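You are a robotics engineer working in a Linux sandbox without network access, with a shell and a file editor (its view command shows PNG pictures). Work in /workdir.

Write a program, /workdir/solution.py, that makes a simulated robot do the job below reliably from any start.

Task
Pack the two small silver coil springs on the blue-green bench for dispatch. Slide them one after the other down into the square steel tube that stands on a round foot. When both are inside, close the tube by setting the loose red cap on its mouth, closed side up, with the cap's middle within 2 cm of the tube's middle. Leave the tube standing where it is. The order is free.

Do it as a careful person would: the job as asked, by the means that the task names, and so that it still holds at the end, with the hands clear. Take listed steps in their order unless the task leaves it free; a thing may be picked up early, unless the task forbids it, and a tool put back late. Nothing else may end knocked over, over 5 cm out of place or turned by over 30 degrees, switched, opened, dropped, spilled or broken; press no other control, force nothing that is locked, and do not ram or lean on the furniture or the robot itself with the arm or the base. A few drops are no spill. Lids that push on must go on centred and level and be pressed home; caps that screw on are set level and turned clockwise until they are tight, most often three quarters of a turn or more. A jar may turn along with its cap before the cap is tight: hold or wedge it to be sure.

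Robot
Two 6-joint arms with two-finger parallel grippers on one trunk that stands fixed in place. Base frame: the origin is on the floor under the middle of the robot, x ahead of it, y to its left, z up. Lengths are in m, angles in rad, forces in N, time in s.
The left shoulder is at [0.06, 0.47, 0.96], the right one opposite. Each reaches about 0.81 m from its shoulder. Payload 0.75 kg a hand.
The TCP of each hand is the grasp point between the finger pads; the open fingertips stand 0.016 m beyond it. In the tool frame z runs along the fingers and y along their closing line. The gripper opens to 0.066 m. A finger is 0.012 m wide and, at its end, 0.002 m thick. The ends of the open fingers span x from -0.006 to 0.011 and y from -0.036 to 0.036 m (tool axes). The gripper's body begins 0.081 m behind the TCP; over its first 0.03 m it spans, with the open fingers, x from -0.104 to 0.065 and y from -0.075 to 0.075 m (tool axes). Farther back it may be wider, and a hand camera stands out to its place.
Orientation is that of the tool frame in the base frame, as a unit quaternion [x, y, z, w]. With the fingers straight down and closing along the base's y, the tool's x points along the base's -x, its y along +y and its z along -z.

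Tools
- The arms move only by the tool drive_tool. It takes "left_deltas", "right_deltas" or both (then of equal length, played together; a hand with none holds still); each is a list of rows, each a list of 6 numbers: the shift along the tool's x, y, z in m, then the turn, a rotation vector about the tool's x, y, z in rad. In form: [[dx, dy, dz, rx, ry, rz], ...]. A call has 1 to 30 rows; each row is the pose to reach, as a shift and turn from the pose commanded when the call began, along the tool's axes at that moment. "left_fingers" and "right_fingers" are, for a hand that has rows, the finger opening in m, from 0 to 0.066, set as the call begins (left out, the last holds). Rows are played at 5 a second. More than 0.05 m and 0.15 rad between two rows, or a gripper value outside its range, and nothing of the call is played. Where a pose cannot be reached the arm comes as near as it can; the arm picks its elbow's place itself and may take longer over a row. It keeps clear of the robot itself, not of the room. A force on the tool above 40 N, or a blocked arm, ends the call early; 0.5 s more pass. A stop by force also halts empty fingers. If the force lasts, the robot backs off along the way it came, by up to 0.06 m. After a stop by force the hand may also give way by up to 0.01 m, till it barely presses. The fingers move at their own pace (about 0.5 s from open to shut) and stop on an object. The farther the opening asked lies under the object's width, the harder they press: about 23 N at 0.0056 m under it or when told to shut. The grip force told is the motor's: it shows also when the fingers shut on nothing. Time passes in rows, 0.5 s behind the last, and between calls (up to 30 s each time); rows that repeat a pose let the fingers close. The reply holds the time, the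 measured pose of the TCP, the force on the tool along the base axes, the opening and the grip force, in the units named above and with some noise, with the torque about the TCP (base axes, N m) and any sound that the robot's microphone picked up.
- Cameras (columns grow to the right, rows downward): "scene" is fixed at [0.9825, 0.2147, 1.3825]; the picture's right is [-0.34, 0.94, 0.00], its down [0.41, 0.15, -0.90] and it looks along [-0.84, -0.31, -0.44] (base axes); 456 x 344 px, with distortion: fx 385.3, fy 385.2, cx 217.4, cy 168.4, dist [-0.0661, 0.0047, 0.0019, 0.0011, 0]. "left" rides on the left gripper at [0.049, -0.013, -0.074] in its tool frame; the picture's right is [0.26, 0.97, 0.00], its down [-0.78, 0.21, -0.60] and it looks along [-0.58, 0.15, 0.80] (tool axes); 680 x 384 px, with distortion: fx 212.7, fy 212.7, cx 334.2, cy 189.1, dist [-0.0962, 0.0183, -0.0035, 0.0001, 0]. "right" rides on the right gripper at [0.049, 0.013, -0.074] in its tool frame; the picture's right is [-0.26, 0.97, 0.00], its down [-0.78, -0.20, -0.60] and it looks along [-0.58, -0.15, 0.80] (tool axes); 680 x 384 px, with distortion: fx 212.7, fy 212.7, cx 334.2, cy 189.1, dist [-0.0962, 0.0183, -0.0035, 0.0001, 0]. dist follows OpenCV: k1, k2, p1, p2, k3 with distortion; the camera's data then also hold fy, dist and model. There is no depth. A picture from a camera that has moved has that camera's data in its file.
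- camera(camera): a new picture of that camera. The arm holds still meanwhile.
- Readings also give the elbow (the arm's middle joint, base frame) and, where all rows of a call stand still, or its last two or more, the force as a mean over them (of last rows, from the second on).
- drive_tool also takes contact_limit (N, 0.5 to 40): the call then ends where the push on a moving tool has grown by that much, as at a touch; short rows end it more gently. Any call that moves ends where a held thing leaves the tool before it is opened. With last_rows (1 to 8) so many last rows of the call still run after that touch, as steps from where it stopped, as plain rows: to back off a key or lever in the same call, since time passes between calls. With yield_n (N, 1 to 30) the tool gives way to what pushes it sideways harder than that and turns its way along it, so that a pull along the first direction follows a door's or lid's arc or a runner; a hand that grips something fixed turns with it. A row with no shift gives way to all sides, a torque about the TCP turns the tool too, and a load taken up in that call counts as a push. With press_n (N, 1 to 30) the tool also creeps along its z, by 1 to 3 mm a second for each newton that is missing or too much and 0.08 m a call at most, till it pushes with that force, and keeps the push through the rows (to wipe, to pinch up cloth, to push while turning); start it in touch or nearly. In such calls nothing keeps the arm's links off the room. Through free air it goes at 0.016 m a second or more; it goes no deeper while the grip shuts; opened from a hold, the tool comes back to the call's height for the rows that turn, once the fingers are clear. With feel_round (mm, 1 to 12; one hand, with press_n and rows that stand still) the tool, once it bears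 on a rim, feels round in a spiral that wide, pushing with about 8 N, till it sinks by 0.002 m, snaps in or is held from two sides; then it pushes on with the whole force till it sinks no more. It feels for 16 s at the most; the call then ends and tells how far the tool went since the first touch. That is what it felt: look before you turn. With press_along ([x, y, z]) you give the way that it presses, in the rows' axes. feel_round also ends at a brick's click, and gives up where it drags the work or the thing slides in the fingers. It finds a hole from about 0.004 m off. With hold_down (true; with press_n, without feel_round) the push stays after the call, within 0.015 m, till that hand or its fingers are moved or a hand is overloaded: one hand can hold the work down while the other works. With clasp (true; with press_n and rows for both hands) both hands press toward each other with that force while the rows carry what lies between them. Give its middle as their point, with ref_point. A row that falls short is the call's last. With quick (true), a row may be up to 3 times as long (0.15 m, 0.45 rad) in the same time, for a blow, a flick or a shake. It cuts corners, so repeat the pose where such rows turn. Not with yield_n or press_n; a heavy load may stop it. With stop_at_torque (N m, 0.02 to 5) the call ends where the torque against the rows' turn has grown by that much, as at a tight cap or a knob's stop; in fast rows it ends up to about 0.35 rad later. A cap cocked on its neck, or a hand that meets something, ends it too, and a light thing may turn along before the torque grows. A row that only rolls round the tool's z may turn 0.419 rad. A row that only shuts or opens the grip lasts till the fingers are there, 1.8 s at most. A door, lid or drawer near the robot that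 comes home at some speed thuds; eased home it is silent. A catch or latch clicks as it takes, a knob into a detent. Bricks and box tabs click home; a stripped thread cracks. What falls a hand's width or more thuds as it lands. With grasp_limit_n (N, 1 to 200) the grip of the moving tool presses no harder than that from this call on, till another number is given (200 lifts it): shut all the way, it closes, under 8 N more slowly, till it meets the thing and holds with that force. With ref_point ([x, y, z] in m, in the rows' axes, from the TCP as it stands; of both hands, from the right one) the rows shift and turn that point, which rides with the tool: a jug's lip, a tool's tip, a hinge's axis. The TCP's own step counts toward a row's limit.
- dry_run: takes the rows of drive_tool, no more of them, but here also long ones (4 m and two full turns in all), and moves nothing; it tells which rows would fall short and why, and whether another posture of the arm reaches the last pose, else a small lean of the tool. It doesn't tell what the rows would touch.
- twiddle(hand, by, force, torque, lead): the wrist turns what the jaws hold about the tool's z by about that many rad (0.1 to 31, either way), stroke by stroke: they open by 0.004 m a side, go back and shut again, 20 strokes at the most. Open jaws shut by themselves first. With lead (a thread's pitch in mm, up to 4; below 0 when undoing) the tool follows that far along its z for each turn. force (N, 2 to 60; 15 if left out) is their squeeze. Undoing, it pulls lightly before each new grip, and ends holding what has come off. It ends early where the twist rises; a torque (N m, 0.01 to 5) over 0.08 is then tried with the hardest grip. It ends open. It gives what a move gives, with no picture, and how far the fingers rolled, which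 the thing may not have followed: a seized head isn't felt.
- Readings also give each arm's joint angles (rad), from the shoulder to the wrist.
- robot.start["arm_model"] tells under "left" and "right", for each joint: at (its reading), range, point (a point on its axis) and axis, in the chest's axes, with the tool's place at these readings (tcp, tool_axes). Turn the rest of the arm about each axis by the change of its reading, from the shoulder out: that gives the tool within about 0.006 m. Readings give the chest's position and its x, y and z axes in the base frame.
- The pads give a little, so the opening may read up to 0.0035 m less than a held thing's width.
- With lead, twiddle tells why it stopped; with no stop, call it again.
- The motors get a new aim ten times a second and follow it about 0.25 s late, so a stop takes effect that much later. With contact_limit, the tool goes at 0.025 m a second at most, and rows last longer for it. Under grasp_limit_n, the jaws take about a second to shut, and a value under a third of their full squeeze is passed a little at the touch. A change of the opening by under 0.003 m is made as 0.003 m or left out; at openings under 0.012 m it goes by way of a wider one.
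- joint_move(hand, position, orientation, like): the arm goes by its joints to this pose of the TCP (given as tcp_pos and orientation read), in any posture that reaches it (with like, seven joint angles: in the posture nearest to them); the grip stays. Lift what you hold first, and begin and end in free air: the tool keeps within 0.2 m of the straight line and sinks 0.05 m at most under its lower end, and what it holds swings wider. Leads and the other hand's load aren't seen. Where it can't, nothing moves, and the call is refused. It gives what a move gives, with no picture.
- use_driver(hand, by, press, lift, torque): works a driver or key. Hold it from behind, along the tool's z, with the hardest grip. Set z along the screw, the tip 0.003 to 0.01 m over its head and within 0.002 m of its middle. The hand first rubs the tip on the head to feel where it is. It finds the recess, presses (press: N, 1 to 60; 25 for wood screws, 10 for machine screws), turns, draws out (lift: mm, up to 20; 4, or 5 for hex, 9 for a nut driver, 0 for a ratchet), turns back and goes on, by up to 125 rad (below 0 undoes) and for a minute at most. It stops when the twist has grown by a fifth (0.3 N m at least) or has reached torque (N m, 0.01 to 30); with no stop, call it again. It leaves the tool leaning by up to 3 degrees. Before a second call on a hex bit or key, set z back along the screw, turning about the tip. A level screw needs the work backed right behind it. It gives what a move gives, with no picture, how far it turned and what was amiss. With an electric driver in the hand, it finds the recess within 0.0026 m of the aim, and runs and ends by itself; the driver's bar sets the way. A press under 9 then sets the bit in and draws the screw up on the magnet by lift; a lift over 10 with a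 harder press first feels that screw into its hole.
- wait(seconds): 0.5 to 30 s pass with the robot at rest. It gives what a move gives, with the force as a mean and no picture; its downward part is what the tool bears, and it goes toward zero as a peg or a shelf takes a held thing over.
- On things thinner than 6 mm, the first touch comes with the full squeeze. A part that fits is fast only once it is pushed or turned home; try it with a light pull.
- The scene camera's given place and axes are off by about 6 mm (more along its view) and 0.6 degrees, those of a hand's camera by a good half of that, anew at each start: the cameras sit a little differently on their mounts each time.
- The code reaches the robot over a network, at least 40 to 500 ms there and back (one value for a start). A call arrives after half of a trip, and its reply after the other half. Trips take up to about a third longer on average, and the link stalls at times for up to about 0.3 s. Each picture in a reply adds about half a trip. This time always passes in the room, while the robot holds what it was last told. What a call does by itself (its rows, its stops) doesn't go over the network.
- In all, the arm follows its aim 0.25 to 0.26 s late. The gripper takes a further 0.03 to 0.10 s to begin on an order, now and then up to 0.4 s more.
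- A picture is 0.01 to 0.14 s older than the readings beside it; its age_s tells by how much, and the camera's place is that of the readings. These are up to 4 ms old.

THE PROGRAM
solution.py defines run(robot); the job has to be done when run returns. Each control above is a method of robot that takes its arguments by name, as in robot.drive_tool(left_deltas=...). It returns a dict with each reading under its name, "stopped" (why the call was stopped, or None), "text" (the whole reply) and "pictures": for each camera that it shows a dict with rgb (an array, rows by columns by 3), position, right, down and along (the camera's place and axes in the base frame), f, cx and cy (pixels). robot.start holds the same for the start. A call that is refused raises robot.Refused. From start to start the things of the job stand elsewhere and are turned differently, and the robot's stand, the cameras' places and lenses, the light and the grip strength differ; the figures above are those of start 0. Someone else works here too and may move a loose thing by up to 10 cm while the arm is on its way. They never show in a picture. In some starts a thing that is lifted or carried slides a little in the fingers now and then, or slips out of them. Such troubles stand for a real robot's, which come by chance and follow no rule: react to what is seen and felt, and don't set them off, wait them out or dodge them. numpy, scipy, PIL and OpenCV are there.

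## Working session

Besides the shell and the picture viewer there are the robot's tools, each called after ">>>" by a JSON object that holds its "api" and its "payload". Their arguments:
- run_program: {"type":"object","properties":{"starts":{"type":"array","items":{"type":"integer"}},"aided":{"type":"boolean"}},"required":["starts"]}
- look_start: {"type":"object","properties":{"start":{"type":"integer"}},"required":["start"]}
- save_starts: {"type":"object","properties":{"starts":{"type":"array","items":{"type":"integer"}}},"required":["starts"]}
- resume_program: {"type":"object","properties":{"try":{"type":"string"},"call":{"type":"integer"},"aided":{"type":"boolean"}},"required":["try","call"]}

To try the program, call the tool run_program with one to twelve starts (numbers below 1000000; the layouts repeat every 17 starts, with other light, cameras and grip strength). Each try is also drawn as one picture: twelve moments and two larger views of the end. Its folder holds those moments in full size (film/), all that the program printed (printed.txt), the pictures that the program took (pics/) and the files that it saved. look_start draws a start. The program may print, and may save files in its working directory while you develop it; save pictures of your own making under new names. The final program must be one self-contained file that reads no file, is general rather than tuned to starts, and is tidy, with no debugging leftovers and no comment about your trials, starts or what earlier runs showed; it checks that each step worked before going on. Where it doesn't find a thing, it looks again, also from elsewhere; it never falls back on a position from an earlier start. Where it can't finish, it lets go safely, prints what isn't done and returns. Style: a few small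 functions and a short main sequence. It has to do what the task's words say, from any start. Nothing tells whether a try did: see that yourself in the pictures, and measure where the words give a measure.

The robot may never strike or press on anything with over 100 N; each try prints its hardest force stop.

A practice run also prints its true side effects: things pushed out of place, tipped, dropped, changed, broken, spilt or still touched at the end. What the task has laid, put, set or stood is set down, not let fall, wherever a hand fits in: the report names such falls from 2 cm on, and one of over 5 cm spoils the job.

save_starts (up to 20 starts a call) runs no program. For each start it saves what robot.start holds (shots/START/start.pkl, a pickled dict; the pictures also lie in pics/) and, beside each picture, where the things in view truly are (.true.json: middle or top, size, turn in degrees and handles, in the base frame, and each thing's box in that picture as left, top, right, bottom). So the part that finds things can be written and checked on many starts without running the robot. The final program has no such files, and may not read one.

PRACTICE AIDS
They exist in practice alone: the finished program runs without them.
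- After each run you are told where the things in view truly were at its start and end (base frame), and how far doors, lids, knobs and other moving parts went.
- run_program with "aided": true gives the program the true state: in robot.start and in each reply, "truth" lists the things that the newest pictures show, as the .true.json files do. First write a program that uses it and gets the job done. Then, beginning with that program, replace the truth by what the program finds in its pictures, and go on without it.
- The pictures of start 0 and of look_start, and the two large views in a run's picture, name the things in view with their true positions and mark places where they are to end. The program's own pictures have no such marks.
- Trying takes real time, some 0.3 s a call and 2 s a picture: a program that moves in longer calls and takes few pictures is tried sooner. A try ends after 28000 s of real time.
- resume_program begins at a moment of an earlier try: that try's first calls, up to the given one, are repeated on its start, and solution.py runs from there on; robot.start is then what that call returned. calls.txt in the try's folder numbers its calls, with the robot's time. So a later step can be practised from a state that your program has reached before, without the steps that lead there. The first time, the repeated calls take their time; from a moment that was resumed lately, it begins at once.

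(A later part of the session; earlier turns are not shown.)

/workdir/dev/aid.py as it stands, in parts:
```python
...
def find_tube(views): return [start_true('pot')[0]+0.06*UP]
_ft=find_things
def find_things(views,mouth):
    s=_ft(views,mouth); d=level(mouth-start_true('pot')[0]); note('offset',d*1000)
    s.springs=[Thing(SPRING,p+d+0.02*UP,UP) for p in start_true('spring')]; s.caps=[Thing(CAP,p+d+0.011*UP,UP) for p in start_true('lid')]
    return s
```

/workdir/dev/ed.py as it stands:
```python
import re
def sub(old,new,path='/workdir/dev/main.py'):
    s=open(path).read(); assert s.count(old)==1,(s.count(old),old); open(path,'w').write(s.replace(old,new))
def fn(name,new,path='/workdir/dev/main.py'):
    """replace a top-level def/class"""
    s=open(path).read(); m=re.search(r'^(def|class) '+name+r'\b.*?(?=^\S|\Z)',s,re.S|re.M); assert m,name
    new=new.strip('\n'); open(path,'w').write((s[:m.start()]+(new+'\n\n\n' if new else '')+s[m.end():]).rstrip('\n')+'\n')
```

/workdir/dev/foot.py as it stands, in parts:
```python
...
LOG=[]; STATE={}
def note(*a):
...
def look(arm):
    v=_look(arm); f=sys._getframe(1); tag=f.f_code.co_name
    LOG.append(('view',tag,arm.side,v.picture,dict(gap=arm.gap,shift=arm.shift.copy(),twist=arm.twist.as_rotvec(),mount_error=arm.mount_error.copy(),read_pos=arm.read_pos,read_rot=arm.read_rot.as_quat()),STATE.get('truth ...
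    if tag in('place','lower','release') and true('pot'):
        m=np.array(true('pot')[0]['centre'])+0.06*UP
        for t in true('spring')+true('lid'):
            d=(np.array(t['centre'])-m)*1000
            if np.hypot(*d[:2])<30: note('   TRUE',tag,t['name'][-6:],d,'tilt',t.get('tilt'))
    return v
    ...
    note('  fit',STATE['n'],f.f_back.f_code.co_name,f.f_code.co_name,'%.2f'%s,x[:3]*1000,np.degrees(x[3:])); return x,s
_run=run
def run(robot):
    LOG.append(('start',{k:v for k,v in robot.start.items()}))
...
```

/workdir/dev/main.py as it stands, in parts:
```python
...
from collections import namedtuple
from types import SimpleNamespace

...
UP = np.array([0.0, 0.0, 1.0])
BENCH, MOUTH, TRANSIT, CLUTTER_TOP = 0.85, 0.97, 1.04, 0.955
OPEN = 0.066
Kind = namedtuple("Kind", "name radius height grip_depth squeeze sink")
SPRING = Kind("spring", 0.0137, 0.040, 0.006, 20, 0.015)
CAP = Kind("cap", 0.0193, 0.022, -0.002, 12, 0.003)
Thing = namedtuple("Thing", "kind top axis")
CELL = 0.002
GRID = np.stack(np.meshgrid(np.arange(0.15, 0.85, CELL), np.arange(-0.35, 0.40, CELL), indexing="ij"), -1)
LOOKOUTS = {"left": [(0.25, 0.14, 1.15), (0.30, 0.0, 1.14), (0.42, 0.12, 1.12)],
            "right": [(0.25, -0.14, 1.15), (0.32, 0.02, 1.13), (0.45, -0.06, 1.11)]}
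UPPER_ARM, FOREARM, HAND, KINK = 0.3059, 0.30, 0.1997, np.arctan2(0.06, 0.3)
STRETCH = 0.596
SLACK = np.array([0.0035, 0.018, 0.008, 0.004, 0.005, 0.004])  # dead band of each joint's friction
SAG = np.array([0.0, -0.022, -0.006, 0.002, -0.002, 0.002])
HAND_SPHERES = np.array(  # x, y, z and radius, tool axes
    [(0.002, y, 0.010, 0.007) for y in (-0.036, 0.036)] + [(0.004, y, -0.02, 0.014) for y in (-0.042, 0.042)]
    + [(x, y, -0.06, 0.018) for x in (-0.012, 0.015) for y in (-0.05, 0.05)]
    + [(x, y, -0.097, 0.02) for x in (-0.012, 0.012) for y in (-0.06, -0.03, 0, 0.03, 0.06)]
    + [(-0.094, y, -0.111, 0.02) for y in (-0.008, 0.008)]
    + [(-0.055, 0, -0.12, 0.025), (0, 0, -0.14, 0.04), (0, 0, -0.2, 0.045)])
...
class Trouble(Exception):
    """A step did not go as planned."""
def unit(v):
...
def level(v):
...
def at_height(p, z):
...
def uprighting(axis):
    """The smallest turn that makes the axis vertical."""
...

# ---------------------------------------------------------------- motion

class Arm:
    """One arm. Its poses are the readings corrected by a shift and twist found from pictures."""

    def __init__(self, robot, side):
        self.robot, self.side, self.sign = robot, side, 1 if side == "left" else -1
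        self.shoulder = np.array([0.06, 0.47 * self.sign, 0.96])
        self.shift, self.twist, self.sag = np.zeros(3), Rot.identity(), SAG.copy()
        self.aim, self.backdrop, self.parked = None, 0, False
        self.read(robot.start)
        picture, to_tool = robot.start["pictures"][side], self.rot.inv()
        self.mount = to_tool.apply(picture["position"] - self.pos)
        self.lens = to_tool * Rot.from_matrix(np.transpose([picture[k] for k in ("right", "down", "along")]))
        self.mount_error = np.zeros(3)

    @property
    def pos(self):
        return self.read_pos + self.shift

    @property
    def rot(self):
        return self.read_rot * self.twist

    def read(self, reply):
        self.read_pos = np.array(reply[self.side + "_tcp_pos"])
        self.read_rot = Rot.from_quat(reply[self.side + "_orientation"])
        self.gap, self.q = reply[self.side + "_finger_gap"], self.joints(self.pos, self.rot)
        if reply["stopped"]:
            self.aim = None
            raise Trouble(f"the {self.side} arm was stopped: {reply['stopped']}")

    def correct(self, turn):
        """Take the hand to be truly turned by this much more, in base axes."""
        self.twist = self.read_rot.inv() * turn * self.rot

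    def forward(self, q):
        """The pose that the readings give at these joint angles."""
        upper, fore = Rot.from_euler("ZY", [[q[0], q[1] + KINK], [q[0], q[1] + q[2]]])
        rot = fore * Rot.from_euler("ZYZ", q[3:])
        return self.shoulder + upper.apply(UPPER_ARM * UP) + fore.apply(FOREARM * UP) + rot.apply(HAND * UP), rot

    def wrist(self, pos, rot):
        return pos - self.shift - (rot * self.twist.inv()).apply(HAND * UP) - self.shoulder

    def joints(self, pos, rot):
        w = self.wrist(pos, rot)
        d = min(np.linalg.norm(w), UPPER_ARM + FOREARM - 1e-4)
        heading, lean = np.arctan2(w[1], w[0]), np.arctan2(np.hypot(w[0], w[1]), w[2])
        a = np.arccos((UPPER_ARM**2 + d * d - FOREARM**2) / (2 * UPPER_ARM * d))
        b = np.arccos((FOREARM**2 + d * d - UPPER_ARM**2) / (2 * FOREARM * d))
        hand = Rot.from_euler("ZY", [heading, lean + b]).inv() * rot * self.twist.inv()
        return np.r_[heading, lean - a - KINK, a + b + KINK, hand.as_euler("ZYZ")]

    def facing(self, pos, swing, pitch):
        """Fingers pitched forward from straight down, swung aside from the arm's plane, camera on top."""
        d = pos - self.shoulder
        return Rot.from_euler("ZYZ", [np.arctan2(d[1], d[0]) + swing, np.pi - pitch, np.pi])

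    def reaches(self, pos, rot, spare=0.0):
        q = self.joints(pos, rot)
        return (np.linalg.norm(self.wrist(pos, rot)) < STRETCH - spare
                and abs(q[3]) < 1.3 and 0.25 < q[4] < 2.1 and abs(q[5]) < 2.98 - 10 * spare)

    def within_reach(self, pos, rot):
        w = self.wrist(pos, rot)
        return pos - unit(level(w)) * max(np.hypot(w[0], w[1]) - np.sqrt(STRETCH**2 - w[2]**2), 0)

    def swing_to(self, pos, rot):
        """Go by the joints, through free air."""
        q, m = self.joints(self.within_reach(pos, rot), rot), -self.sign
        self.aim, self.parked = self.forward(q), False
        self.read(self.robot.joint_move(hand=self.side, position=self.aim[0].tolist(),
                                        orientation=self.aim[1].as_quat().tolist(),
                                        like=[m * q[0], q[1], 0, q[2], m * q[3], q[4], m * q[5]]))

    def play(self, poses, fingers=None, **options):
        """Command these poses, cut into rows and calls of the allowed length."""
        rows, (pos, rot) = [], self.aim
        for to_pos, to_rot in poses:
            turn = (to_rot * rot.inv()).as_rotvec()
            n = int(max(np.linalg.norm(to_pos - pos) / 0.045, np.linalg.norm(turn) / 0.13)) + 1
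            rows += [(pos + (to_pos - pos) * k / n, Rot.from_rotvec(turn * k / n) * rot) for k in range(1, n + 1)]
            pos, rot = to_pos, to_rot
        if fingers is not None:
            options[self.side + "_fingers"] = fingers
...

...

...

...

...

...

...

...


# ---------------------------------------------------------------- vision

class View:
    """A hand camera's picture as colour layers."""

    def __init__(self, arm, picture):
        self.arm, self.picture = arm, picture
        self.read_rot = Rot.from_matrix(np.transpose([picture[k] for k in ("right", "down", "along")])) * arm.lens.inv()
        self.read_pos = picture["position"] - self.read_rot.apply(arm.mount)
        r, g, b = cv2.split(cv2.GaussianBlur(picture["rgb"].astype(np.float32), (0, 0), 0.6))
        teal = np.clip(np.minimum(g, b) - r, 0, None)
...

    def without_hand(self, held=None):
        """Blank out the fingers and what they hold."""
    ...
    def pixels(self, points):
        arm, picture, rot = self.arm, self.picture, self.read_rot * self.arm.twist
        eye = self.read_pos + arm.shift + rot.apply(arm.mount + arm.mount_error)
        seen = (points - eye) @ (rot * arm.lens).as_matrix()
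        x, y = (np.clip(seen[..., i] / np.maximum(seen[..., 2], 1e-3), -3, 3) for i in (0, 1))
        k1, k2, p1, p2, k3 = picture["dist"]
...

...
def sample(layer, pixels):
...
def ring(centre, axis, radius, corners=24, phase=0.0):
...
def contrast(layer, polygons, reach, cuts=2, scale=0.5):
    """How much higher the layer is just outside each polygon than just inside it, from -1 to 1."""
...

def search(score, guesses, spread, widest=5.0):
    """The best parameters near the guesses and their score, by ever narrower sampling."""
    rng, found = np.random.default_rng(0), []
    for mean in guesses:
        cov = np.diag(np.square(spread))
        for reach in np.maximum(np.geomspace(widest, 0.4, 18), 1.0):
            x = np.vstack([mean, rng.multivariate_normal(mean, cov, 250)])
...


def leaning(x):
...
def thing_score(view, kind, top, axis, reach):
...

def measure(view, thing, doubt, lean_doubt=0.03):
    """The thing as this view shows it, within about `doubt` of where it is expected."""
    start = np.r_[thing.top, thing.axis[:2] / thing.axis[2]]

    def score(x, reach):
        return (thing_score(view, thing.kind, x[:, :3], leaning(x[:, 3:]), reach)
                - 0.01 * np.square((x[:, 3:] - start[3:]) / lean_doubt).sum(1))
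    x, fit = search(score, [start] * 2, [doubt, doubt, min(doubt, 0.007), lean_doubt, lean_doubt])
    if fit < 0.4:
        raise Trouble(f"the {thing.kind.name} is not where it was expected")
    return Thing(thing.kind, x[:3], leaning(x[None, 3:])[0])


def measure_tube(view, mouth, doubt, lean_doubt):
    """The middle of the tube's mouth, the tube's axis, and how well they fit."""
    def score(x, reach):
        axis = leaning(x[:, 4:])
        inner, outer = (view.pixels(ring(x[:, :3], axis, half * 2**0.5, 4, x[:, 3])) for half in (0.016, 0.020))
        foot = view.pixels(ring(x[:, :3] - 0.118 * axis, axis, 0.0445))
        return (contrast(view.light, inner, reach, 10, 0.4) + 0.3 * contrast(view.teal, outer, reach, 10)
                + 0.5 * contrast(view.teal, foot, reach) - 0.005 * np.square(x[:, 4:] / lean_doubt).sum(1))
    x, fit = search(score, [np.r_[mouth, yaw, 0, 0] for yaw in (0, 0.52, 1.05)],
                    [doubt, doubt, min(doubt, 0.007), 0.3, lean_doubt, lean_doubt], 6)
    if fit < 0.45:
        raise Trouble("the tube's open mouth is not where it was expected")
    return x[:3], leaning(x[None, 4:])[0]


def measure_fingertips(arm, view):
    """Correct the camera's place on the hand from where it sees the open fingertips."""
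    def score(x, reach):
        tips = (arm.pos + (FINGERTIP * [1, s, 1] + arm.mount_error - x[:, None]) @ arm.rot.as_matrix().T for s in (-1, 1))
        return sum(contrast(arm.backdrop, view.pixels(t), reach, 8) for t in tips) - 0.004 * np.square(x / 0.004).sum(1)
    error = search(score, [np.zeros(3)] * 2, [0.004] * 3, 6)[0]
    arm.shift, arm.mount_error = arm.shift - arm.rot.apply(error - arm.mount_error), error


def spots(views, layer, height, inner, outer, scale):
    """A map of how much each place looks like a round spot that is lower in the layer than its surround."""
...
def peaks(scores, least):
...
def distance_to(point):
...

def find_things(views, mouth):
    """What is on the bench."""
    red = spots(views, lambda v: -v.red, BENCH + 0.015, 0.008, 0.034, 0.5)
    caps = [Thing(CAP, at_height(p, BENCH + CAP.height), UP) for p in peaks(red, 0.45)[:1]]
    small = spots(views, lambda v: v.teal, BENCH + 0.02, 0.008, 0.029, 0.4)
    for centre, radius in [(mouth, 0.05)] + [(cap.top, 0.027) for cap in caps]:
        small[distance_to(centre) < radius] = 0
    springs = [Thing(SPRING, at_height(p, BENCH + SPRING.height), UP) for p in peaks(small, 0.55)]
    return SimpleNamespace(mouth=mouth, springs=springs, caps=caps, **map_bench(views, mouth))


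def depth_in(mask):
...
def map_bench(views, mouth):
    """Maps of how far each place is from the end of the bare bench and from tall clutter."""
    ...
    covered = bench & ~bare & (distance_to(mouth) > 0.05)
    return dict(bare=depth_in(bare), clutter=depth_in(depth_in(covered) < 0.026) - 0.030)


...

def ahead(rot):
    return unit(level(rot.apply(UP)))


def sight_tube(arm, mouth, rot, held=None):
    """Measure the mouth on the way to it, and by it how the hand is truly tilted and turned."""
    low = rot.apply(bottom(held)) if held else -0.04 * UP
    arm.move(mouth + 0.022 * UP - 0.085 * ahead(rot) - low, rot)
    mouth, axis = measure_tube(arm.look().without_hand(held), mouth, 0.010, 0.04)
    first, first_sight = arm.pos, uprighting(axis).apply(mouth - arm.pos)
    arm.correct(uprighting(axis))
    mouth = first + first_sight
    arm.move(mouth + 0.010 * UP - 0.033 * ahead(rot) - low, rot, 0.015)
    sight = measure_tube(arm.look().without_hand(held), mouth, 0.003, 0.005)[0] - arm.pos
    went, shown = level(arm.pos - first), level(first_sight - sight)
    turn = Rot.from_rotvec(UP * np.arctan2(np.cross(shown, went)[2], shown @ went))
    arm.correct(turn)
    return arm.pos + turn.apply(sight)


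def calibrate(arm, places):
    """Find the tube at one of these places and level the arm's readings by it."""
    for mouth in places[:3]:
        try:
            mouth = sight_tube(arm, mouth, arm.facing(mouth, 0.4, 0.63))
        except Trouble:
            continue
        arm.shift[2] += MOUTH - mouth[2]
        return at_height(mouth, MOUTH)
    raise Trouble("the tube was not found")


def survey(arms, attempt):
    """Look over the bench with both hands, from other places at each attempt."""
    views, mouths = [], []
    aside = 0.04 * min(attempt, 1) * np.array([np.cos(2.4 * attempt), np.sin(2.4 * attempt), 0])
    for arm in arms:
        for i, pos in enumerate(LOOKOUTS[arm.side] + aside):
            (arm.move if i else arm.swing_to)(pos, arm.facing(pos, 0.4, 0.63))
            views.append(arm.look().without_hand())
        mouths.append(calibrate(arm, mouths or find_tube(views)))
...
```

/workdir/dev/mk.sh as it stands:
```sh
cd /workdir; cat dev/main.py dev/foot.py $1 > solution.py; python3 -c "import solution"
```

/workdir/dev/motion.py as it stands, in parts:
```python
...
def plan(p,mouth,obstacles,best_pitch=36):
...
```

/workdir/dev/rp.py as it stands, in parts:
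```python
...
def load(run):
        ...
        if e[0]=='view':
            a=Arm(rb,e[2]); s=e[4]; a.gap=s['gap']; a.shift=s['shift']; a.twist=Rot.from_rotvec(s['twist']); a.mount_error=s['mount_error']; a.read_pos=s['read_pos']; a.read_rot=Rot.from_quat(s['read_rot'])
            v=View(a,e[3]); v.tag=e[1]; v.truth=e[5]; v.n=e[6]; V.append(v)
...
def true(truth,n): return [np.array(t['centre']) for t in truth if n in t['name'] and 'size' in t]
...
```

```bash
cd /workdir; cp dev/main.py dev/main_v1.py; python3 - <<'E'
import sys; sys.path[:0]=['dev']
from ed import *
sub("STRETCH = 0.596\n","EASY_STRETCH, FULL_STRETCH = 0.575, 0.592  # shoulder to wrist; a straighter arm feels false forces\n")
fn('Arm','''
class Arm:
    """One arm. Its pose is the reading, corrected by wrist offsets and a shift that pictures tell."""

    def __init__(self, robot, side):
        self.robot, self.side, self.sign = robot, side, 1 if side == "left" else -1
        self.shoulder = np.array([0.06, 0.47 * self.sign, 0.96])
        self.offset, self.shift, self.sag = np.zeros(6), np.zeros(3), SAG.copy()
        self.aim, self.parked, self.taken_at = None, False, None
        self.read(robot.start)
        picture, to_tool = robot.start["pictures"][side], self.rot.inv()
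        self.mount, self.lens = to_tool.apply(picture["position"] - self.pos), to_tool * camera_axes(picture)
        self.mount_error, self.backdrop = np.zeros(3), 0

    def read(self, reply):
        pos, rot = np.array(reply[self.side + "_tcp_pos"]), Rot.from_quat(reply[self.side + "_orientation"])
        self.q, self.gap = self.joints(pos + self.shift, rot) + self.offset, reply[self.side + "_finger_gap"]
        self.pos, self.rot = self.pose(self.q)
        if reply["stopped"]:
            self.aim = pos, rot
            raise Trouble(f"the {self.side} arm {reply['stopped']}")

    def correct(self, turn=Rot.identity(), shift=0.0):
        """Take the hand to be truly turned and shifted by this much."""
        pos, rot = self.pos + shift, turn * self.rot
        q = self.joints(self.pos + rot.apply(HAND * UP) - self.rot.apply(HAND * UP), rot)
        self.offset, self.shift = self.offset + q - self.q, self.shift + pos - self.pose(q)[0]
        self.q, self.pos, self.rot = q, pos, rot

    def pose(self, q):
        upper, fore = Rot.from_euler("ZY", [[q[0], q[1] + KINK], [q[0], q[1] + q[2]]])
        rot = fore * Rot.from_euler("ZYZ", q[3:])
        links = upper.apply(UPPER_ARM * UP) + fore.apply(FOREARM * UP) + rot.apply(HAND * UP)
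        return self.shoulder + self.shift + links, rot

    def command(self, q):
        """The pose that the robot reads at these joint angles."""
        pos, rot = self.pose(q - self.offset)
        return pos - self.shift, rot

    def wrist(self, pos, rot):
        return pos - rot.apply(HAND * UP) - self.shoulder - self.shift

    def joints(self, pos, rot):
        w = self.wrist(pos, rot)
        d = min(np.linalg.norm(w), UPPER_ARM + FOREARM - 1e-4)
        heading, lean = np.arctan2(w[1], w[0]), np.arctan2(np.hypot(w[0], w[1]), w[2])
        a = np.arccos((UPPER_ARM**2 + d * d - FOREARM**2) / (2 * UPPER_ARM * d))
        b = np.arccos((FOREARM**2 + d * d - UPPER_ARM**2) / (2 * FOREARM * d))
        hand = Rot.from_euler("ZY", [heading, lean + b]).inv() * rot
        return np.r_[heading, lean - a - KINK, a + b + KINK, hand.as_euler("ZYZ")]

    def facing(self, pos, swing, pitch):
        """Fingers pitched forward from straight down and swung out of the arm's plane, camera on top."""
        d = pos - self.shoulder
        return Rot.from_euler("ZYZ", [np.arctan2(d[1], d[0]) + swing, np.pi - pitch, np.pi])

    def stretch(self, pos, rot):
        return np.linalg.norm(self.wrist(pos, rot))

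    def reaches(self, pos, rot):
        if self.stretch(pos, rot) > FULL_STRETCH:
            return False
        q = self.joints(pos, rot) - self.offset
        return abs(q[3]) < 1.3 and 0.25 < q[4] < 2.1 and abs(q[5]) < 2.9

    def within_reach(self, pos, rot):
        """The place, drawn back toward the shoulder as far as needed."""
        w = self.wrist(pos, rot)
        return pos - unit(level(w)) * max(np.hypot(w[0], w[1]) - np.sqrt(EASY_STRETCH**2 - w[2]**2), 0)

    def swing_to(self, pos, rot):
        """Go by the joints, through free air."""
        q = self.joints(self.within_reach(pos, rot), rot)
        self.aim, self.parked = self.command(q), False
        like = np.insert((q - self.offset) * [-self.sign, 1, 1, -self.sign, 1, -self.sign], 2, 0)
        self.read(self.robot.joint_move(hand=self.side, position=self.aim[0].tolist(),
                                        orientation=self.aim[1].as_quat().tolist(), like=like.tolist()))

    def play(self, poses, **options):
        """Command these poses, cut into rows and calls of the allowed length."""
        rows = []
        for start, end in zip([self.aim] + poses, poses):
            rows += line(start, end, 0.045, 0.13)
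        for first in range(0, len(rows), 30):
            part, to_tool = rows[first:first + 30], self.aim[1].inv()
            options[self.side + "_deltas"] = [
                np.r_[to_tool.apply(pos - self.aim[0]), (to_tool * rot).as_rotvec()].tolist() for pos, rot in part]
            self.aim = part[-1]
            self.read(self.robot.drive_tool(**options))

    def follow(self, path, learn=True):
        """Follow joint angles, aiming past each joint's friction, and relax at the end."""
        q, way, aims = self.q, np.zeros(6), []
        for step in path:
            way, q = np.where(np.abs(step - q) > SLACK / 8, np.sign(step - q), way), step
            aims.append(q + self.sag + way * SLACK)
        self.play([self.command(a) for a in aims + [aims[-1], q + self.sag]])
        if learn:
            self.sag += 0.5 * np.clip(q - self.q, -SLACK, SLACK) * (way != 0)

    def move(self, pos, rot=None, step=0.025):
        """Go in a straight line."""
        end = pos, self.rot if rot is None else rot
        self.follow([self.joints(*pose) for pose in line((self.pos, self.rot), end, step, 0.08)])

    def nudge(self, way, point=np.zeros(3)):
        """Shift a point in the hand a little, by the shoulder and two wrist joints; the others stay stuck."""
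        joints, change = [1, 3, 4], np.zeros(6)
        here, *beside = (pos + rot.apply(point) for pos, rot in map(self.pose, [self.q, *(self.q + 1e-4 * np.eye(6)[joints])]))
        change[joints] = np.linalg.solve((beside - here).T / 1e-4, way)
        change[1] *= abs(change[1]) > 0.005
        self.follow([self.q + change])

    def sink(self, depth):
        """Go down softly by the shoulder alone, which is a plumb way at the tube's height."""
        turn = np.eye(6)[1] * depth / np.linalg.norm(level(self.pos - self.shoulder))
        self.follow([self.q + turn * k / 5 for k in range(1, 6)], learn=False)

    def grip(self, gap, squeeze=20):
        self.play([self.aim] * 2, grasp_limit_n=squeeze, **{self.side + "_fingers": gap})

    def rise(self, height=TRANSIT):
        if self.pos[2] < height - 0.04:
            self.move(self.pos + 0.03 * UP, step=0.012)
        if self.pos[2] < height - 0.01:
            self.move(self.within_reach(at_height(self.pos, height), self.rot))

    def park(self):
        if not self.parked:
            pos = np.array([0.26, 0.34 * self.sign, 1.17])
            self.swing_to(pos, self.facing(pos, 0.4 * (np.sign(self.q[5]) or 1), 0.6))
        self.parked = True

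    def look(self):
        view = View(self, self.robot.camera(camera=self.side)["pictures"][self.side])
        if self.gap > OPEN - 0.001:
            self.backdrop = np.maximum(self.backdrop, view.teal)
        return view


# ---------------------------------------------------------------- vision
''')
sub('''# ---------------------------------------------------------------- vision


# ---------------------------------------------------------------- vision
''','''# ---------------------------------------------------------------- vision
''')
sub('''# ---------------------------------------------------------------- motion
''','''def line(start, end, step, turn_step):
    """Evenly spaced poses from one pose to another."""
    way, turn = end[0] - start[0], (end[1] * start[1].inv()).as_rotvec()
    n = int(max(np.linalg.norm(way) / step, np.linalg.norm(turn) / turn_step)) + 1
    return [(start[0] + way * k / n, Rot.from_rotvec(turn * k / n) * start[1]) for k in range(1, n + 1)]


def camera_axes(picture):
    return Rot.from_matrix(np.transpose([picture[key] for key in ("right", "down", "along")]))


# ---------------------------------------------------------------- motion
''')
sub('''        self.read_rot = Rot.from_matrix(np.transpose([picture[k] for k in ("right", "down", "along")])) * arm.lens.inv()
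        self.read_pos = picture["position"] - self.read_rot.apply(arm.mount)
''','''        rot = camera_axes(picture) * arm.lens.inv()
        self.read_joints = arm.joints(picture["position"] - rot.apply(arm.mount) + arm.shift, rot)
''')
sub('''        arm, picture, rot = self.arm, self.picture, self.read_rot * self.arm.twist
        eye = self.read_pos + arm.shift + rot.apply(arm.mount + arm.mount_error)
        seen = (points - eye) @ (rot * arm.lens).as_matrix()
''','''        arm, picture = self.arm, self.picture
        pos, rot = arm.pose(self.read_joints + arm.offset)
        seen = (points - pos - rot.apply(arm.mount + arm.mount_error)) @ (rot * arm.lens).as_matrix()
''')
sub('''    arm.shift, arm.mount_error = arm.shift - arm.rot.apply(error - arm.mount_error), error
''','''    arm.correct(shift=arm.rot.apply(arm.mount_error - error))
    arm.mount_error = error
''')
fn('measure','''
def measure(view, thing, doubt, lean_doubt=0.03):
    """The thing as this view shows it, within about `doubt` of where it is expected."""
    start = np.r_[thing.top, thing.axis[:2] / thing.axis[2]]
    spread = np.array([doubt, doubt, min(doubt, 0.007), lean_doubt, lean_doubt])

    def score(x, reach):
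        return (thing_score(view, thing.kind, x[:, :3], leaning(x[:, 3:]), reach)
                - 0.01 * np.square((x - start) / spread)[:, 2:].sum(1))
    x, fit = search(score, [start] * 4, spread)
    if fit < 0.55:
        raise Trouble(f"the {thing.kind.name} is not where it was expected")
    return Thing(thing.kind, x[:3], leaning(x[None, 3:])[0])
''')
fn('measure_tube','''
def measure_tube(view, mouth, doubt, lean_doubt):
    """The middle of the tube's mouth and the tube's axis."""
    spread = np.array([doubt, doubt, min(doubt, 0.007), 0.3, lean_doubt, lean_doubt])

    def score(x, reach):
        axis = leaning(x[:, 4:])
        inner, outer = (view.pixels(ring(x[:, :3], axis, half * 2**0.5, 4, x[:, 3])) for half in (0.016, 0.020))
        foot = view.pixels(ring(x[:, :3] - 0.118 * axis, axis, 0.0445))
        return (contrast(view.light, inner, reach, 10, 0.4) + 0.3 * contrast(view.teal, outer, reach, 10)
                + 0.5 * contrast(view.teal, foot, reach)
                - 0.005 * np.square((x - np.r_[mouth, 0, 0, 0]) / spread)[:, [2, 4, 5]].sum(1))
    x, fit = search(score, [np.r_[mouth, yaw, 0, 0] for yaw in np.arange(6) * np.pi / 12], spread)
    if fit < 0.4:
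        raise Trouble("the tube's open mouth is not where it was expected")
    return x[:3], leaning(x[None, 4:])[0]


def mouth_is_clear(view, mouth):
    """Nothing shines in the mouth."""
    inside = [sample(view.light, view.pixels(ring(mouth[None], UP, r, 48))) for r in np.arange(2, 14) / 1000]
    return np.percentile(inside, 93) < 0.85 * np.median(view.light[view.teal > 0.6])
''')
sub("def search(score, guesses, spread, widest=5.0):","def search(score, guesses, spread):")
sub('''    for mean in guesses:
        cov = np.diag(np.square(spread))
        for reach in np.maximum(np.geomspace(widest, 0.4, 18), 1.0):''','''    for i, mean in enumerate(guesses):
        cov = np.diag(np.square(spread))
        for reach in np.maximum(np.geomspace(6 if i % 2 else 3, 0.4, 18), 1.0):''')
sub("[np.zeros(3)] * 2, [0.004] * 3, 6)","[np.zeros(3)] * 4, [0.004] * 3)")
sub("small = spots(views, lambda v: v.teal, BENCH + 0.02","small = spots(views, lambda v: v.teal + v.red, BENCH + 0.02")
fn('find_things','''
def find_things(views, mouth):
    """What is on the bench."""
    bare, clutter = map_bench(views, mouth)
    red = spots(views, lambda v: -v.red, BENCH + 0.015, 0.008, 0.034, 0.5) * (clutter > 0)
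    small = spots(views, lambda v: v.teal + np.minimum(2 * v.red, 0.8), BENCH + 0.02, 0.008, 0.029, 0.4)
    small *= (clutter > 0.005) & (distance_to(mouth) > 0.05)
    return SimpleNamespace(mouth=mouth, bare=bare, clutter=clutter,
                           caps=[Thing(CAP, at_height(p, BENCH + CAP.height), UP) for p in peaks(red, 0.45)[:1]],
                           springs=[Thing(SPRING, at_height(p, BENCH + SPRING.height), UP) for p in peaks(small, 0.5)])
''')
sub("return dict(bare=depth_in(bare), clutter=depth_in(depth_in(covered) < 0.026) - 0.030)","return depth_in(bare), depth_in(depth_in(covered) < 0.026) - 0.030")
s=open('dev/main.py').read(); s=s[:s.index('def ahead(rot)')]
s+='''def ahead(rot):
    return unit(level(rot.apply(UP)))


def in_hand(arm, thing):
    to_tool = arm.rot.inv()
    return Thing(thing.kind, to_tool.apply(thing.top - arm.pos), to_tool.apply(thing.axis))


def in_room(arm, held):
    return Thing(held.kind, arm.pos + arm.rot.apply(held.top), arm.rot.apply(held.axis))


def bottom(thing):
    return thing.top - thing.kind.height * thing.axis


def hand_to_see(arm, rot, offset, target, height):
    """Where the hand, at this height, sees the target in line with a point at this offset from itself."""
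    eye = rot.apply(arm.mount + arm.mount_error)
    ray = offset - eye
    return at_height(target - eye + ray * (height + eye[2] - target[2]) / ray[2], height)


def sight_tube(arm, mouth, rot, held=None):
    """Measure the mouth from two stands on the way to it, and by it how the hand is truly tilted and turned."""
    edge = rot.apply(held.top) + held.kind.radius * ahead(rot) if held else np.zeros(3)
    hang = -rot.apply(bottom(held))[2] if held else 0.04

    def stand(beyond, height):
        return hand_to_see(arm, rot, edge, mouth - beyond * ahead(rot), mouth[2] + hang + height)
    arm.move(stand(0.06, 0.025), rot)
    mouth, axis = measure_tube(arm.look().without_hand(held), mouth, 0.010, 0.03)
    first, first_sight = arm.pos, uprighting(axis).apply(mouth - arm.pos)
    arm.correct(uprighting(axis))
    mouth = first + first_sight
    arm.move(stand(0.012, 0.011), rot, 0.015)
    sight = measure_tube(arm.look().without_hand(held), mouth, 0.003, 0.005)[0] - arm.pos
    went, shown = level(arm.pos - first), level(first_sight - sight)
    if np.linalg.norm(went - shown) > 0.008:
        raise Trouble("two looks at the tube disagree")
    turn = Rot.from_rotvec(UP * np.arctan2(np.cross(shown, went)[2], shown @ went))
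    arm.correct(turn)
    return arm.pos + turn.apply(sight)


def calibrate(arm, places):
    """Find the tube at one of these places and true up the arm's readings by it."""
    for mouth in places[:3]:
        try:
            return sight_tube(arm, mouth, arm.facing(mouth, 0.4, 0.63))
        except Trouble:
            arm.rise()
    raise Trouble("the tube was not found")


def survey(arms, attempt):
    """Look over the bench with both hands, from other places at each attempt."""
    views, mouth = [], None
    aside = 0.04 * min(attempt, 1) * np.array([np.cos(2.4 * attempt), np.sin(2.4 * attempt), 0])
    for arm in arms:
        arm.park()
    for arm in arms:
        for i, pos in enumerate(LOOKOUTS[arm.side] + aside):
            rot = arm.facing(pos, 0.4, 0.63)
            (arm.move if i else arm.swing_to)(arm.within_reach(pos, rot), rot)
            views.append(arm.look().without_hand())
        found = calibrate(arm, find_tube(views) if mouth is None else [mouth])
        mouth = at_height(found, MOUTH) if mouth is None else mouth
        arm.correct(shift=mouth - found)
        arm.move(arm.within_reach(mouth + 0.12 * UP, arm.rot))
        views.append(arm.look().without_hand())
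        arm.park()
    return find_things(views, mouth)


def clearance(scene, pos, rot, others):
    """The gap between each part of the open hand and what stands around it."""
    centres = pos + rot.apply(HAND_SPHERES[:, :3])
    posts = [(scene.mouth, 0.028), (at_height(scene.mouth, BENCH + 0.01), 0.045)] + [(t.top, t.kind.radius) for t in others]
    sides = [np.linalg.norm(level(centres - top), axis=1) - radius for top, radius in posts]
    sides.append(ndimage.map_coordinates(scene.clutter, (centres[:, :2] - GRID[0, 0]).T / CELL, order=1, mode="nearest"))
    above = centres[:, 2] - np.array([top[2] for top, _ in posts] + [CLUTTER_TOP])[:, None]
    gaps = np.hypot(np.maximum(sides, 0), np.maximum(above, 0)).min(0)
    return np.minimum(gaps, np.where(HAND_SPHERES[:, 2] < 0, centres[:, 2] - BENCH, 1)) - HAND_SPHERES[:, 3]


def grasp_point(thing, rot):
    return thing.top - thing.kind.grip_depth * thing.axis - 0.003 * ahead(rot)


def plan_grasp(arms, scene, thing):
    """The arm and the orientations, at the thing and at the tube, that leave the hand most room."""
    others, plans = [t for t in scene.springs + scene.caps if t is not thing], []
    swings = np.radians([s * a for s in (-1, 1) for a in (15, 22, 30, 40, 50, 60, 70)])
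    for arm, pitch, swing in product(arms, np.radians(np.arange(20, 52, 3)), swings):
        rot, at_tube = arm.facing(thing.top, swing, pitch), arm.facing(scene.mouth, 0.4 * np.sign(swing), pitch)
        pos, over = grasp_point(thing, rot), scene.mouth + 0.045 * UP
        if not (arm.reaches(pos, rot) and arm.reaches(over, at_tube)):
            continue
        way = [pos, pos + 0.03 * UP] + [arm.within_reach(pos + h * UP, rot) for h in (0.07, 0.1, 0.13)]
        gaps = np.min([clearance(scene, p, rot, others) for p in way], 0).clip(max=0.03)
        strain = max(arm.stretch(pos, rot), arm.stretch(over, at_tube), 0.56) - 0.56
        worth = gaps.min() + 0.3 * gaps.mean() - 0.4 * strain - 0.03 * abs(pitch - 0.63) - 0.003 * abs(swing)
        if gaps.min() > 0.002:
            plans.append((worth, arm, rot, at_tube))
    if not plans:
        raise Trouble(f"there is no room to take the {thing.kind.name}")
    return max(plans, key=lambda plan: plan[0])[1:]


def holds(arm, kind):
    return abs(arm.gap - 2 * kind.radius + 0.001) < 0.006


def pick(arm, thing, rot):
    """Take the thing by its upper end; gives its pose in the hand."""
    arm.swing_to(at_height(thing.top, TRANSIT + 0.04), rot)
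    arm.move(arm.within_reach(at_height(thing.top, TRANSIT - 0.02), rot), rot)
    view, expected = arm.look(), thing.top
    measure_fingertips(arm, view)
    thing = measure(view, thing, 0.012)
    if np.linalg.norm(level(thing.top - expected)) > 0.025:
        raise Trouble(f"the {thing.kind.name} has been moved")
    arm.move(arm.within_reach(grasp_point(thing, rot) + 0.07 * UP, rot), rot)
    thing = measure(arm.look(), thing, 0.005)
    for height in (0.03, 0.0):
        arm.move(grasp_point(thing, rot) + height * UP, rot, 0.012)
        thing = measure(arm.look(), thing._replace(axis=UP), 0.003)
    for _ in range(3):
        if np.linalg.norm(grasp_point(thing, rot) - arm.pos) > 0.002:
            arm.nudge(grasp_point(thing, rot) - arm.pos)
    arm.taken_at = arm.pos, arm.rot
    arm.grip(0.0, thing.kind.squeeze)
    if not holds(arm, thing.kind):
        raise Trouble(f"the {thing.kind.name} is not between the fingers")
    return in_hand(arm, thing._replace(axis=UP))


def measure_held(arm, scene, held, rot):
    """Measure the held thing against bare bench near the tube."""
    worth = np.minimum(scene.bare, 0.06) - 0.15 * distance_to(scene.mouth)
    spot = at_height(GRID[np.unravel_index(worth.argmax(), worth.shape)], BENCH)
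    arm.move(arm.within_reach(hand_to_see(arm, rot, rot.apply(held.top), spot, TRANSIT), rot), rot)
    return in_hand(arm, measure(arm.look(), in_room(arm, held), 0.004, 0.08))


def lower(arm, scene, held, rot, aside):
    """Bring the held thing's lower end to the mouth and let it down; gives the mouth."""
    if held.kind is SPRING:
        rot = uprighting(rot.apply(held.axis)) * rot
    rot = Rot.from_rotvec(0.02 * unit(np.cross(scene.mouth - arm.shoulder, UP))) * rot  # sinking turns it back
    mouth = sight_tube(arm, scene.mouth, rot, held)
    hover = mouth + aside + 0.009 * UP
    arm.move(arm.pos + hover - bottom(in_room(arm, held)), step=0.012)
    for _ in range(12):
        miss = hover - bottom(in_room(arm, held))
        if np.linalg.norm(level(miss)) < held.kind.tolerance and abs(miss[2]) < 0.004:
            break
        arm.nudge(miss, bottom(held))
    arm.look()
    arm.sink(bottom(in_room(arm, held))[2] - mouth[2] + held.kind.sink)
    arm.look()
    if bottom(in_room(arm, held))[2] > mouth[2] - held.kind.sink + 0.008:
        raise Trouble(f"the {held.kind.name} has met the rim")
    return mouth


def release(arm, kind):
    arm.grip(2 * kind.radius + 0.016)
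    arm.taken_at = None
    arm.move(arm.pos + 0.04 * UP, step=0.012)
    arm.grip(OPEN)


def check_placed(arm, kind, mouth):
    view = arm.look()
    if kind is SPRING and not mouth_is_clear(view, measure_tube(view, mouth, 0.003, 0.04)[0]):
        raise Trouble("the spring has not gone down the tube")
    if kind is CAP:
        cap = measure(view, Thing(CAP, mouth + CAP.height * UP, UP), 0.004)
        if np.linalg.norm(bottom(cap) - mouth) > 0.012:
            raise Trouble("the cap is not on the middle of the mouth")


def put_in_place(arms, scene, thing):
    """Take a spring into the tube or the cap onto it."""
    arm, at_thing, at_tube = plan_grasp(arms, scene, thing)
    for other in arms:
        if other is not arm:
            other.park()
    held = pick(arm, thing, at_thing)
    for attempt in range(7):
        aside = 0.0013 * (attempt > 1) * np.array([np.cos(2.4 * attempt), np.sin(2.4 * attempt), 0])
        try:
            arm.rise()
            held = measure_held(arm, scene, held, at_tube)
            mouth = lower(arm, scene, held, at_tube, aside)
            break
        except Trouble as trouble:
            if attempt == 6 or not holds(arm, held.kind):
                raise
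            print("Trying again:", trouble)
    release(arm, held.kind)
    check_placed(arm, held.kind, mouth)
    arm.rise(TRANSIT + 0.04)


def let_go(arm):
    """Set back what the hand still holds, open it and lift it clear."""
    if arm.taken_at and arm.gap > 0.015:
        pos, rot = arm.taken_at
        if np.linalg.norm(level(pos - arm.pos)) > 0.01:
            arm.rise()
            arm.move(arm.within_reach(at_height(pos, TRANSIT), rot), rot)
        arm.move(pos + 0.03 * UP * (arm.pos[2] > pos[2] + 0.03), rot)
        arm.move(pos, rot, 0.008)
    arm.taken_at = None
    if arm.gap < OPEN - 0.002:
        arm.grip(OPEN)
    arm.rise(TRANSIT + 0.04)


def run(robot):
    arms = [Arm(robot, "right"), Arm(robot, "left")]
    to_do = [SPRING, SPRING, CAP]
    for attempt in range(3):
        try:
            scene = survey(arms, attempt)
            scene.springs = sorted(scene.springs[:to_do.count(SPRING)], key=lambda spring: -spring.top[0])
            while to_do:
                found = scene.springs if to_do[0] is SPRING else scene.caps
                if not found:
                    raise Trouble(f"no {to_do[0].name} was found")
                put_in_place(arms, scene, found.pop())
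                to_do.pop(0)
            break
        except Trouble as trouble:
            print("Looking again:", trouble)
            for arm in arms:
                let_go(arm)
    for arm in arms:
        arm.park()
    print("Not done: " + ", ".join(kind.name for kind in to_do) if to_do else "Done.")
'''
open('dev/main.py','w').write(s)
sub("from types import","from itertools import product\nfrom types import")
sub('"name radius height grip_depth squeeze sink")','"name radius height grip_depth squeeze sink tolerance")')
sub("20, 0.015)","20, 0.015, 0.0007)"); sub("12, 0.003)","12, 0.003, 0.0015)")
F='dev/foot.py'
sub("twist=arm.twist.as_rotvec(),mount_error=arm.mount_error.copy(),read_pos=arm.read_pos,read_rot=arm.read_rot.as_quat())","offset=arm.offset.copy(),mount_error=arm.mount_error.copy(),q=arm.q.copy())",F)
sub("in('place','lower','release')","in('lower','check_placed')",F)
sub("if np.hypot(*d[:2])<30:","if np.hypot(*d[:2])<30 and (d[2]>-20 or tag!='lower'):",F)
sub("_run=run\n","import builtins\ndef print(*a): note('PRINT',STATE.get('n'),*a); builtins.print(STATE.get('n'),*[str(x)[:110] for x in a])\n_run=run\n",F)
sub("a.twist=Rot.from_rotvec(s['twist']); a.mount_error=s['mount_error']; a.read_pos=s['read_pos']; a.read_rot=Rot.from_quat(s['read_rot'])","a.offset=s['offset']; a.mount_error=s['mount_error']; a.q=s['q']; a.pos,a.rot=a.pose(a.q)",'dev/rp.py')
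open(F,'a').write('''
_ft=find_things
def find_things(views,mouth):
    s=_ft(views,mouth); LOG.append(('scene',STATE['n'],mouth,[t.top for t in s.springs],[t.top for t in s.caps])); return s
_fu=find_tube
def find_tube(views):
    r=_fu(views); note('tubes',np.array(r)*1000); return r
_pg=plan_grasp
def plan_grasp(arms,scene,thing):
    a,r,t=_pg(arms,scene,thing); p=grasp_point(thing,r)
    note('plan',thing.kind.name,a.side,'pitch %.0f q5 %.2f stretch %.3f gap %.0f'%(np.degrees(np.arccos(-r.apply(UP)[2])),a.joints(p,r)[5],a.stretch(p,r),1000*clearance(scene,p,r,[x for x in scene.springs+scene.caps if x is not thing]).min())); return a,r,t
''')
E
cat > dev/t5.py <<'E'
import sys; sys.path[:0]=['dev']
from rp import *
import main_v1
for r in range(8):
    log=pickle.load(open(f'runs/008_start{r}/log.pkl','rb')); rb=SimpleNamespace(start=log[0][1]); V=[]
    for e in log:
        if e[0]=='view' and e[1]=='survey' and e[2]=='right':
            a=Arm(rb,'right'); v=View(a,e[3]); a.pos,a.rot=a.pose(v.read_joints); V.append(v.without_hand())
    m=true(log[0][1]['truth'],'pot')[0]; V=V[:3]; out=[]
    for c in find_tube(V):
        sc=[]
        for v in V:
            _s=main.search; got=[]
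            main.search=lambda *a:(got.append(_s(*a)),got[-1])[1]
            try: measure_tube(v,c,0.012,0.05)
            except Trouble: pass
            main.search=_s; sc.append(round(got[0][1],2))
        out.append((np.round((c-m)[:2]*1000).tolist(),[float(x) for x in sc]))
    print(r,out)
E
time python3 dev/t5.py
```

```text
0 [([-3.0, 17.0], [1.25, 0.51, 0.46])]
1 [([-5.0, -4.0], [1.06, 0.04, 0.85]), ([63.0, 46.0], [0.18, 0.09, 0.23])]
2 [([-3.0, -6.0], [1.36, 0.16, 1.14])]
3 [([8.0, 6.0], [0.61, 0.15, 1.0]), ([82.0, 274.0], [0.02, 0.26, 0.31])]
4 [([24.0, 264.0], [0.1, 0.3, 0.25]), ([-2.0, 2.0], [1.13, -0.0, 0.53])]
5 [([-4.0, -1.0], [1.22, 0.1, 1.0]), ([88.0, 225.0], [0.1, 0.33, 0.25])]
6 [([-6.0, 3.0], [1.3, 0.01, 1.16])]
7 [([6.0, 8.0], [1.41, 0.0, 1.0]), ([-86.0, 194.0], [0.11, 0.31, 0.18])]
real	0m14.445s
user	0m14.273s
sys	0m0.331s
```

```bash
cd /workdir; python3 - <<'E'
import sys; sys.path[:0]=['dev']
from ed import *
fn('calibrate','')
fn('find_tube','''
def find_tube(views):
    """The middle of the tube's mouth: a dark spot over a round foot that fits the tube's outlines."""
    foot = spots(views, lambda v: v.teal, BENCH + 0.008, 0.037, 0.053, 0.4)
    mouth = spots(views, lambda v: v.light, MOUTH, 0.009, 0.020, 0.2)
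    for place, view in product(peaks(ndimage.maximum_filter(foot, 9) + mouth, 0.45)[:5], views):
        with suppress(Trouble):
            return measure_tube(view, at_height(place, MOUTH), 0.012, 0.05, least=0.75)[0]
    raise Trouble("the tube was not found")
''')
sub("from itertools","from contextlib import suppress\nfrom itertools")
sub("def measure_tube(view, mouth, doubt, lean_doubt):","def measure_tube(view, mouth, doubt, lean_doubt, least=0.4):")
sub("    if fit < 0.4:","    if fit < least:")
sub('''        found = calibrate(arm, find_tube(views) if mouth is None else [mouth])
''','''        guess = find_tube(views) if mouth is None else mouth
        found = sight_tube(arm, guess, arm.facing(guess, 0.4, 0.63))
''')
E
sh dev/mk.sh
cat > dev/sm.py <<'E'
import sys,pickle,glob,re
for r in sys.argv[2:]:
  for d in sorted(glob.glob(f'/workdir/runs/{r}'),key=lambda d:(d.split('_start')[0],int(d.split('start')[-1]))):
    print('==',d.split('/')[-1])
    for e in pickle.load(open(d+'/log.pkl','rb')):
        if e[0]=='note' and re.search(sys.argv[1],e[1]): print(re.sub(r' +',' ',e[1])[-300:])
E
```

```text
(no output)
```

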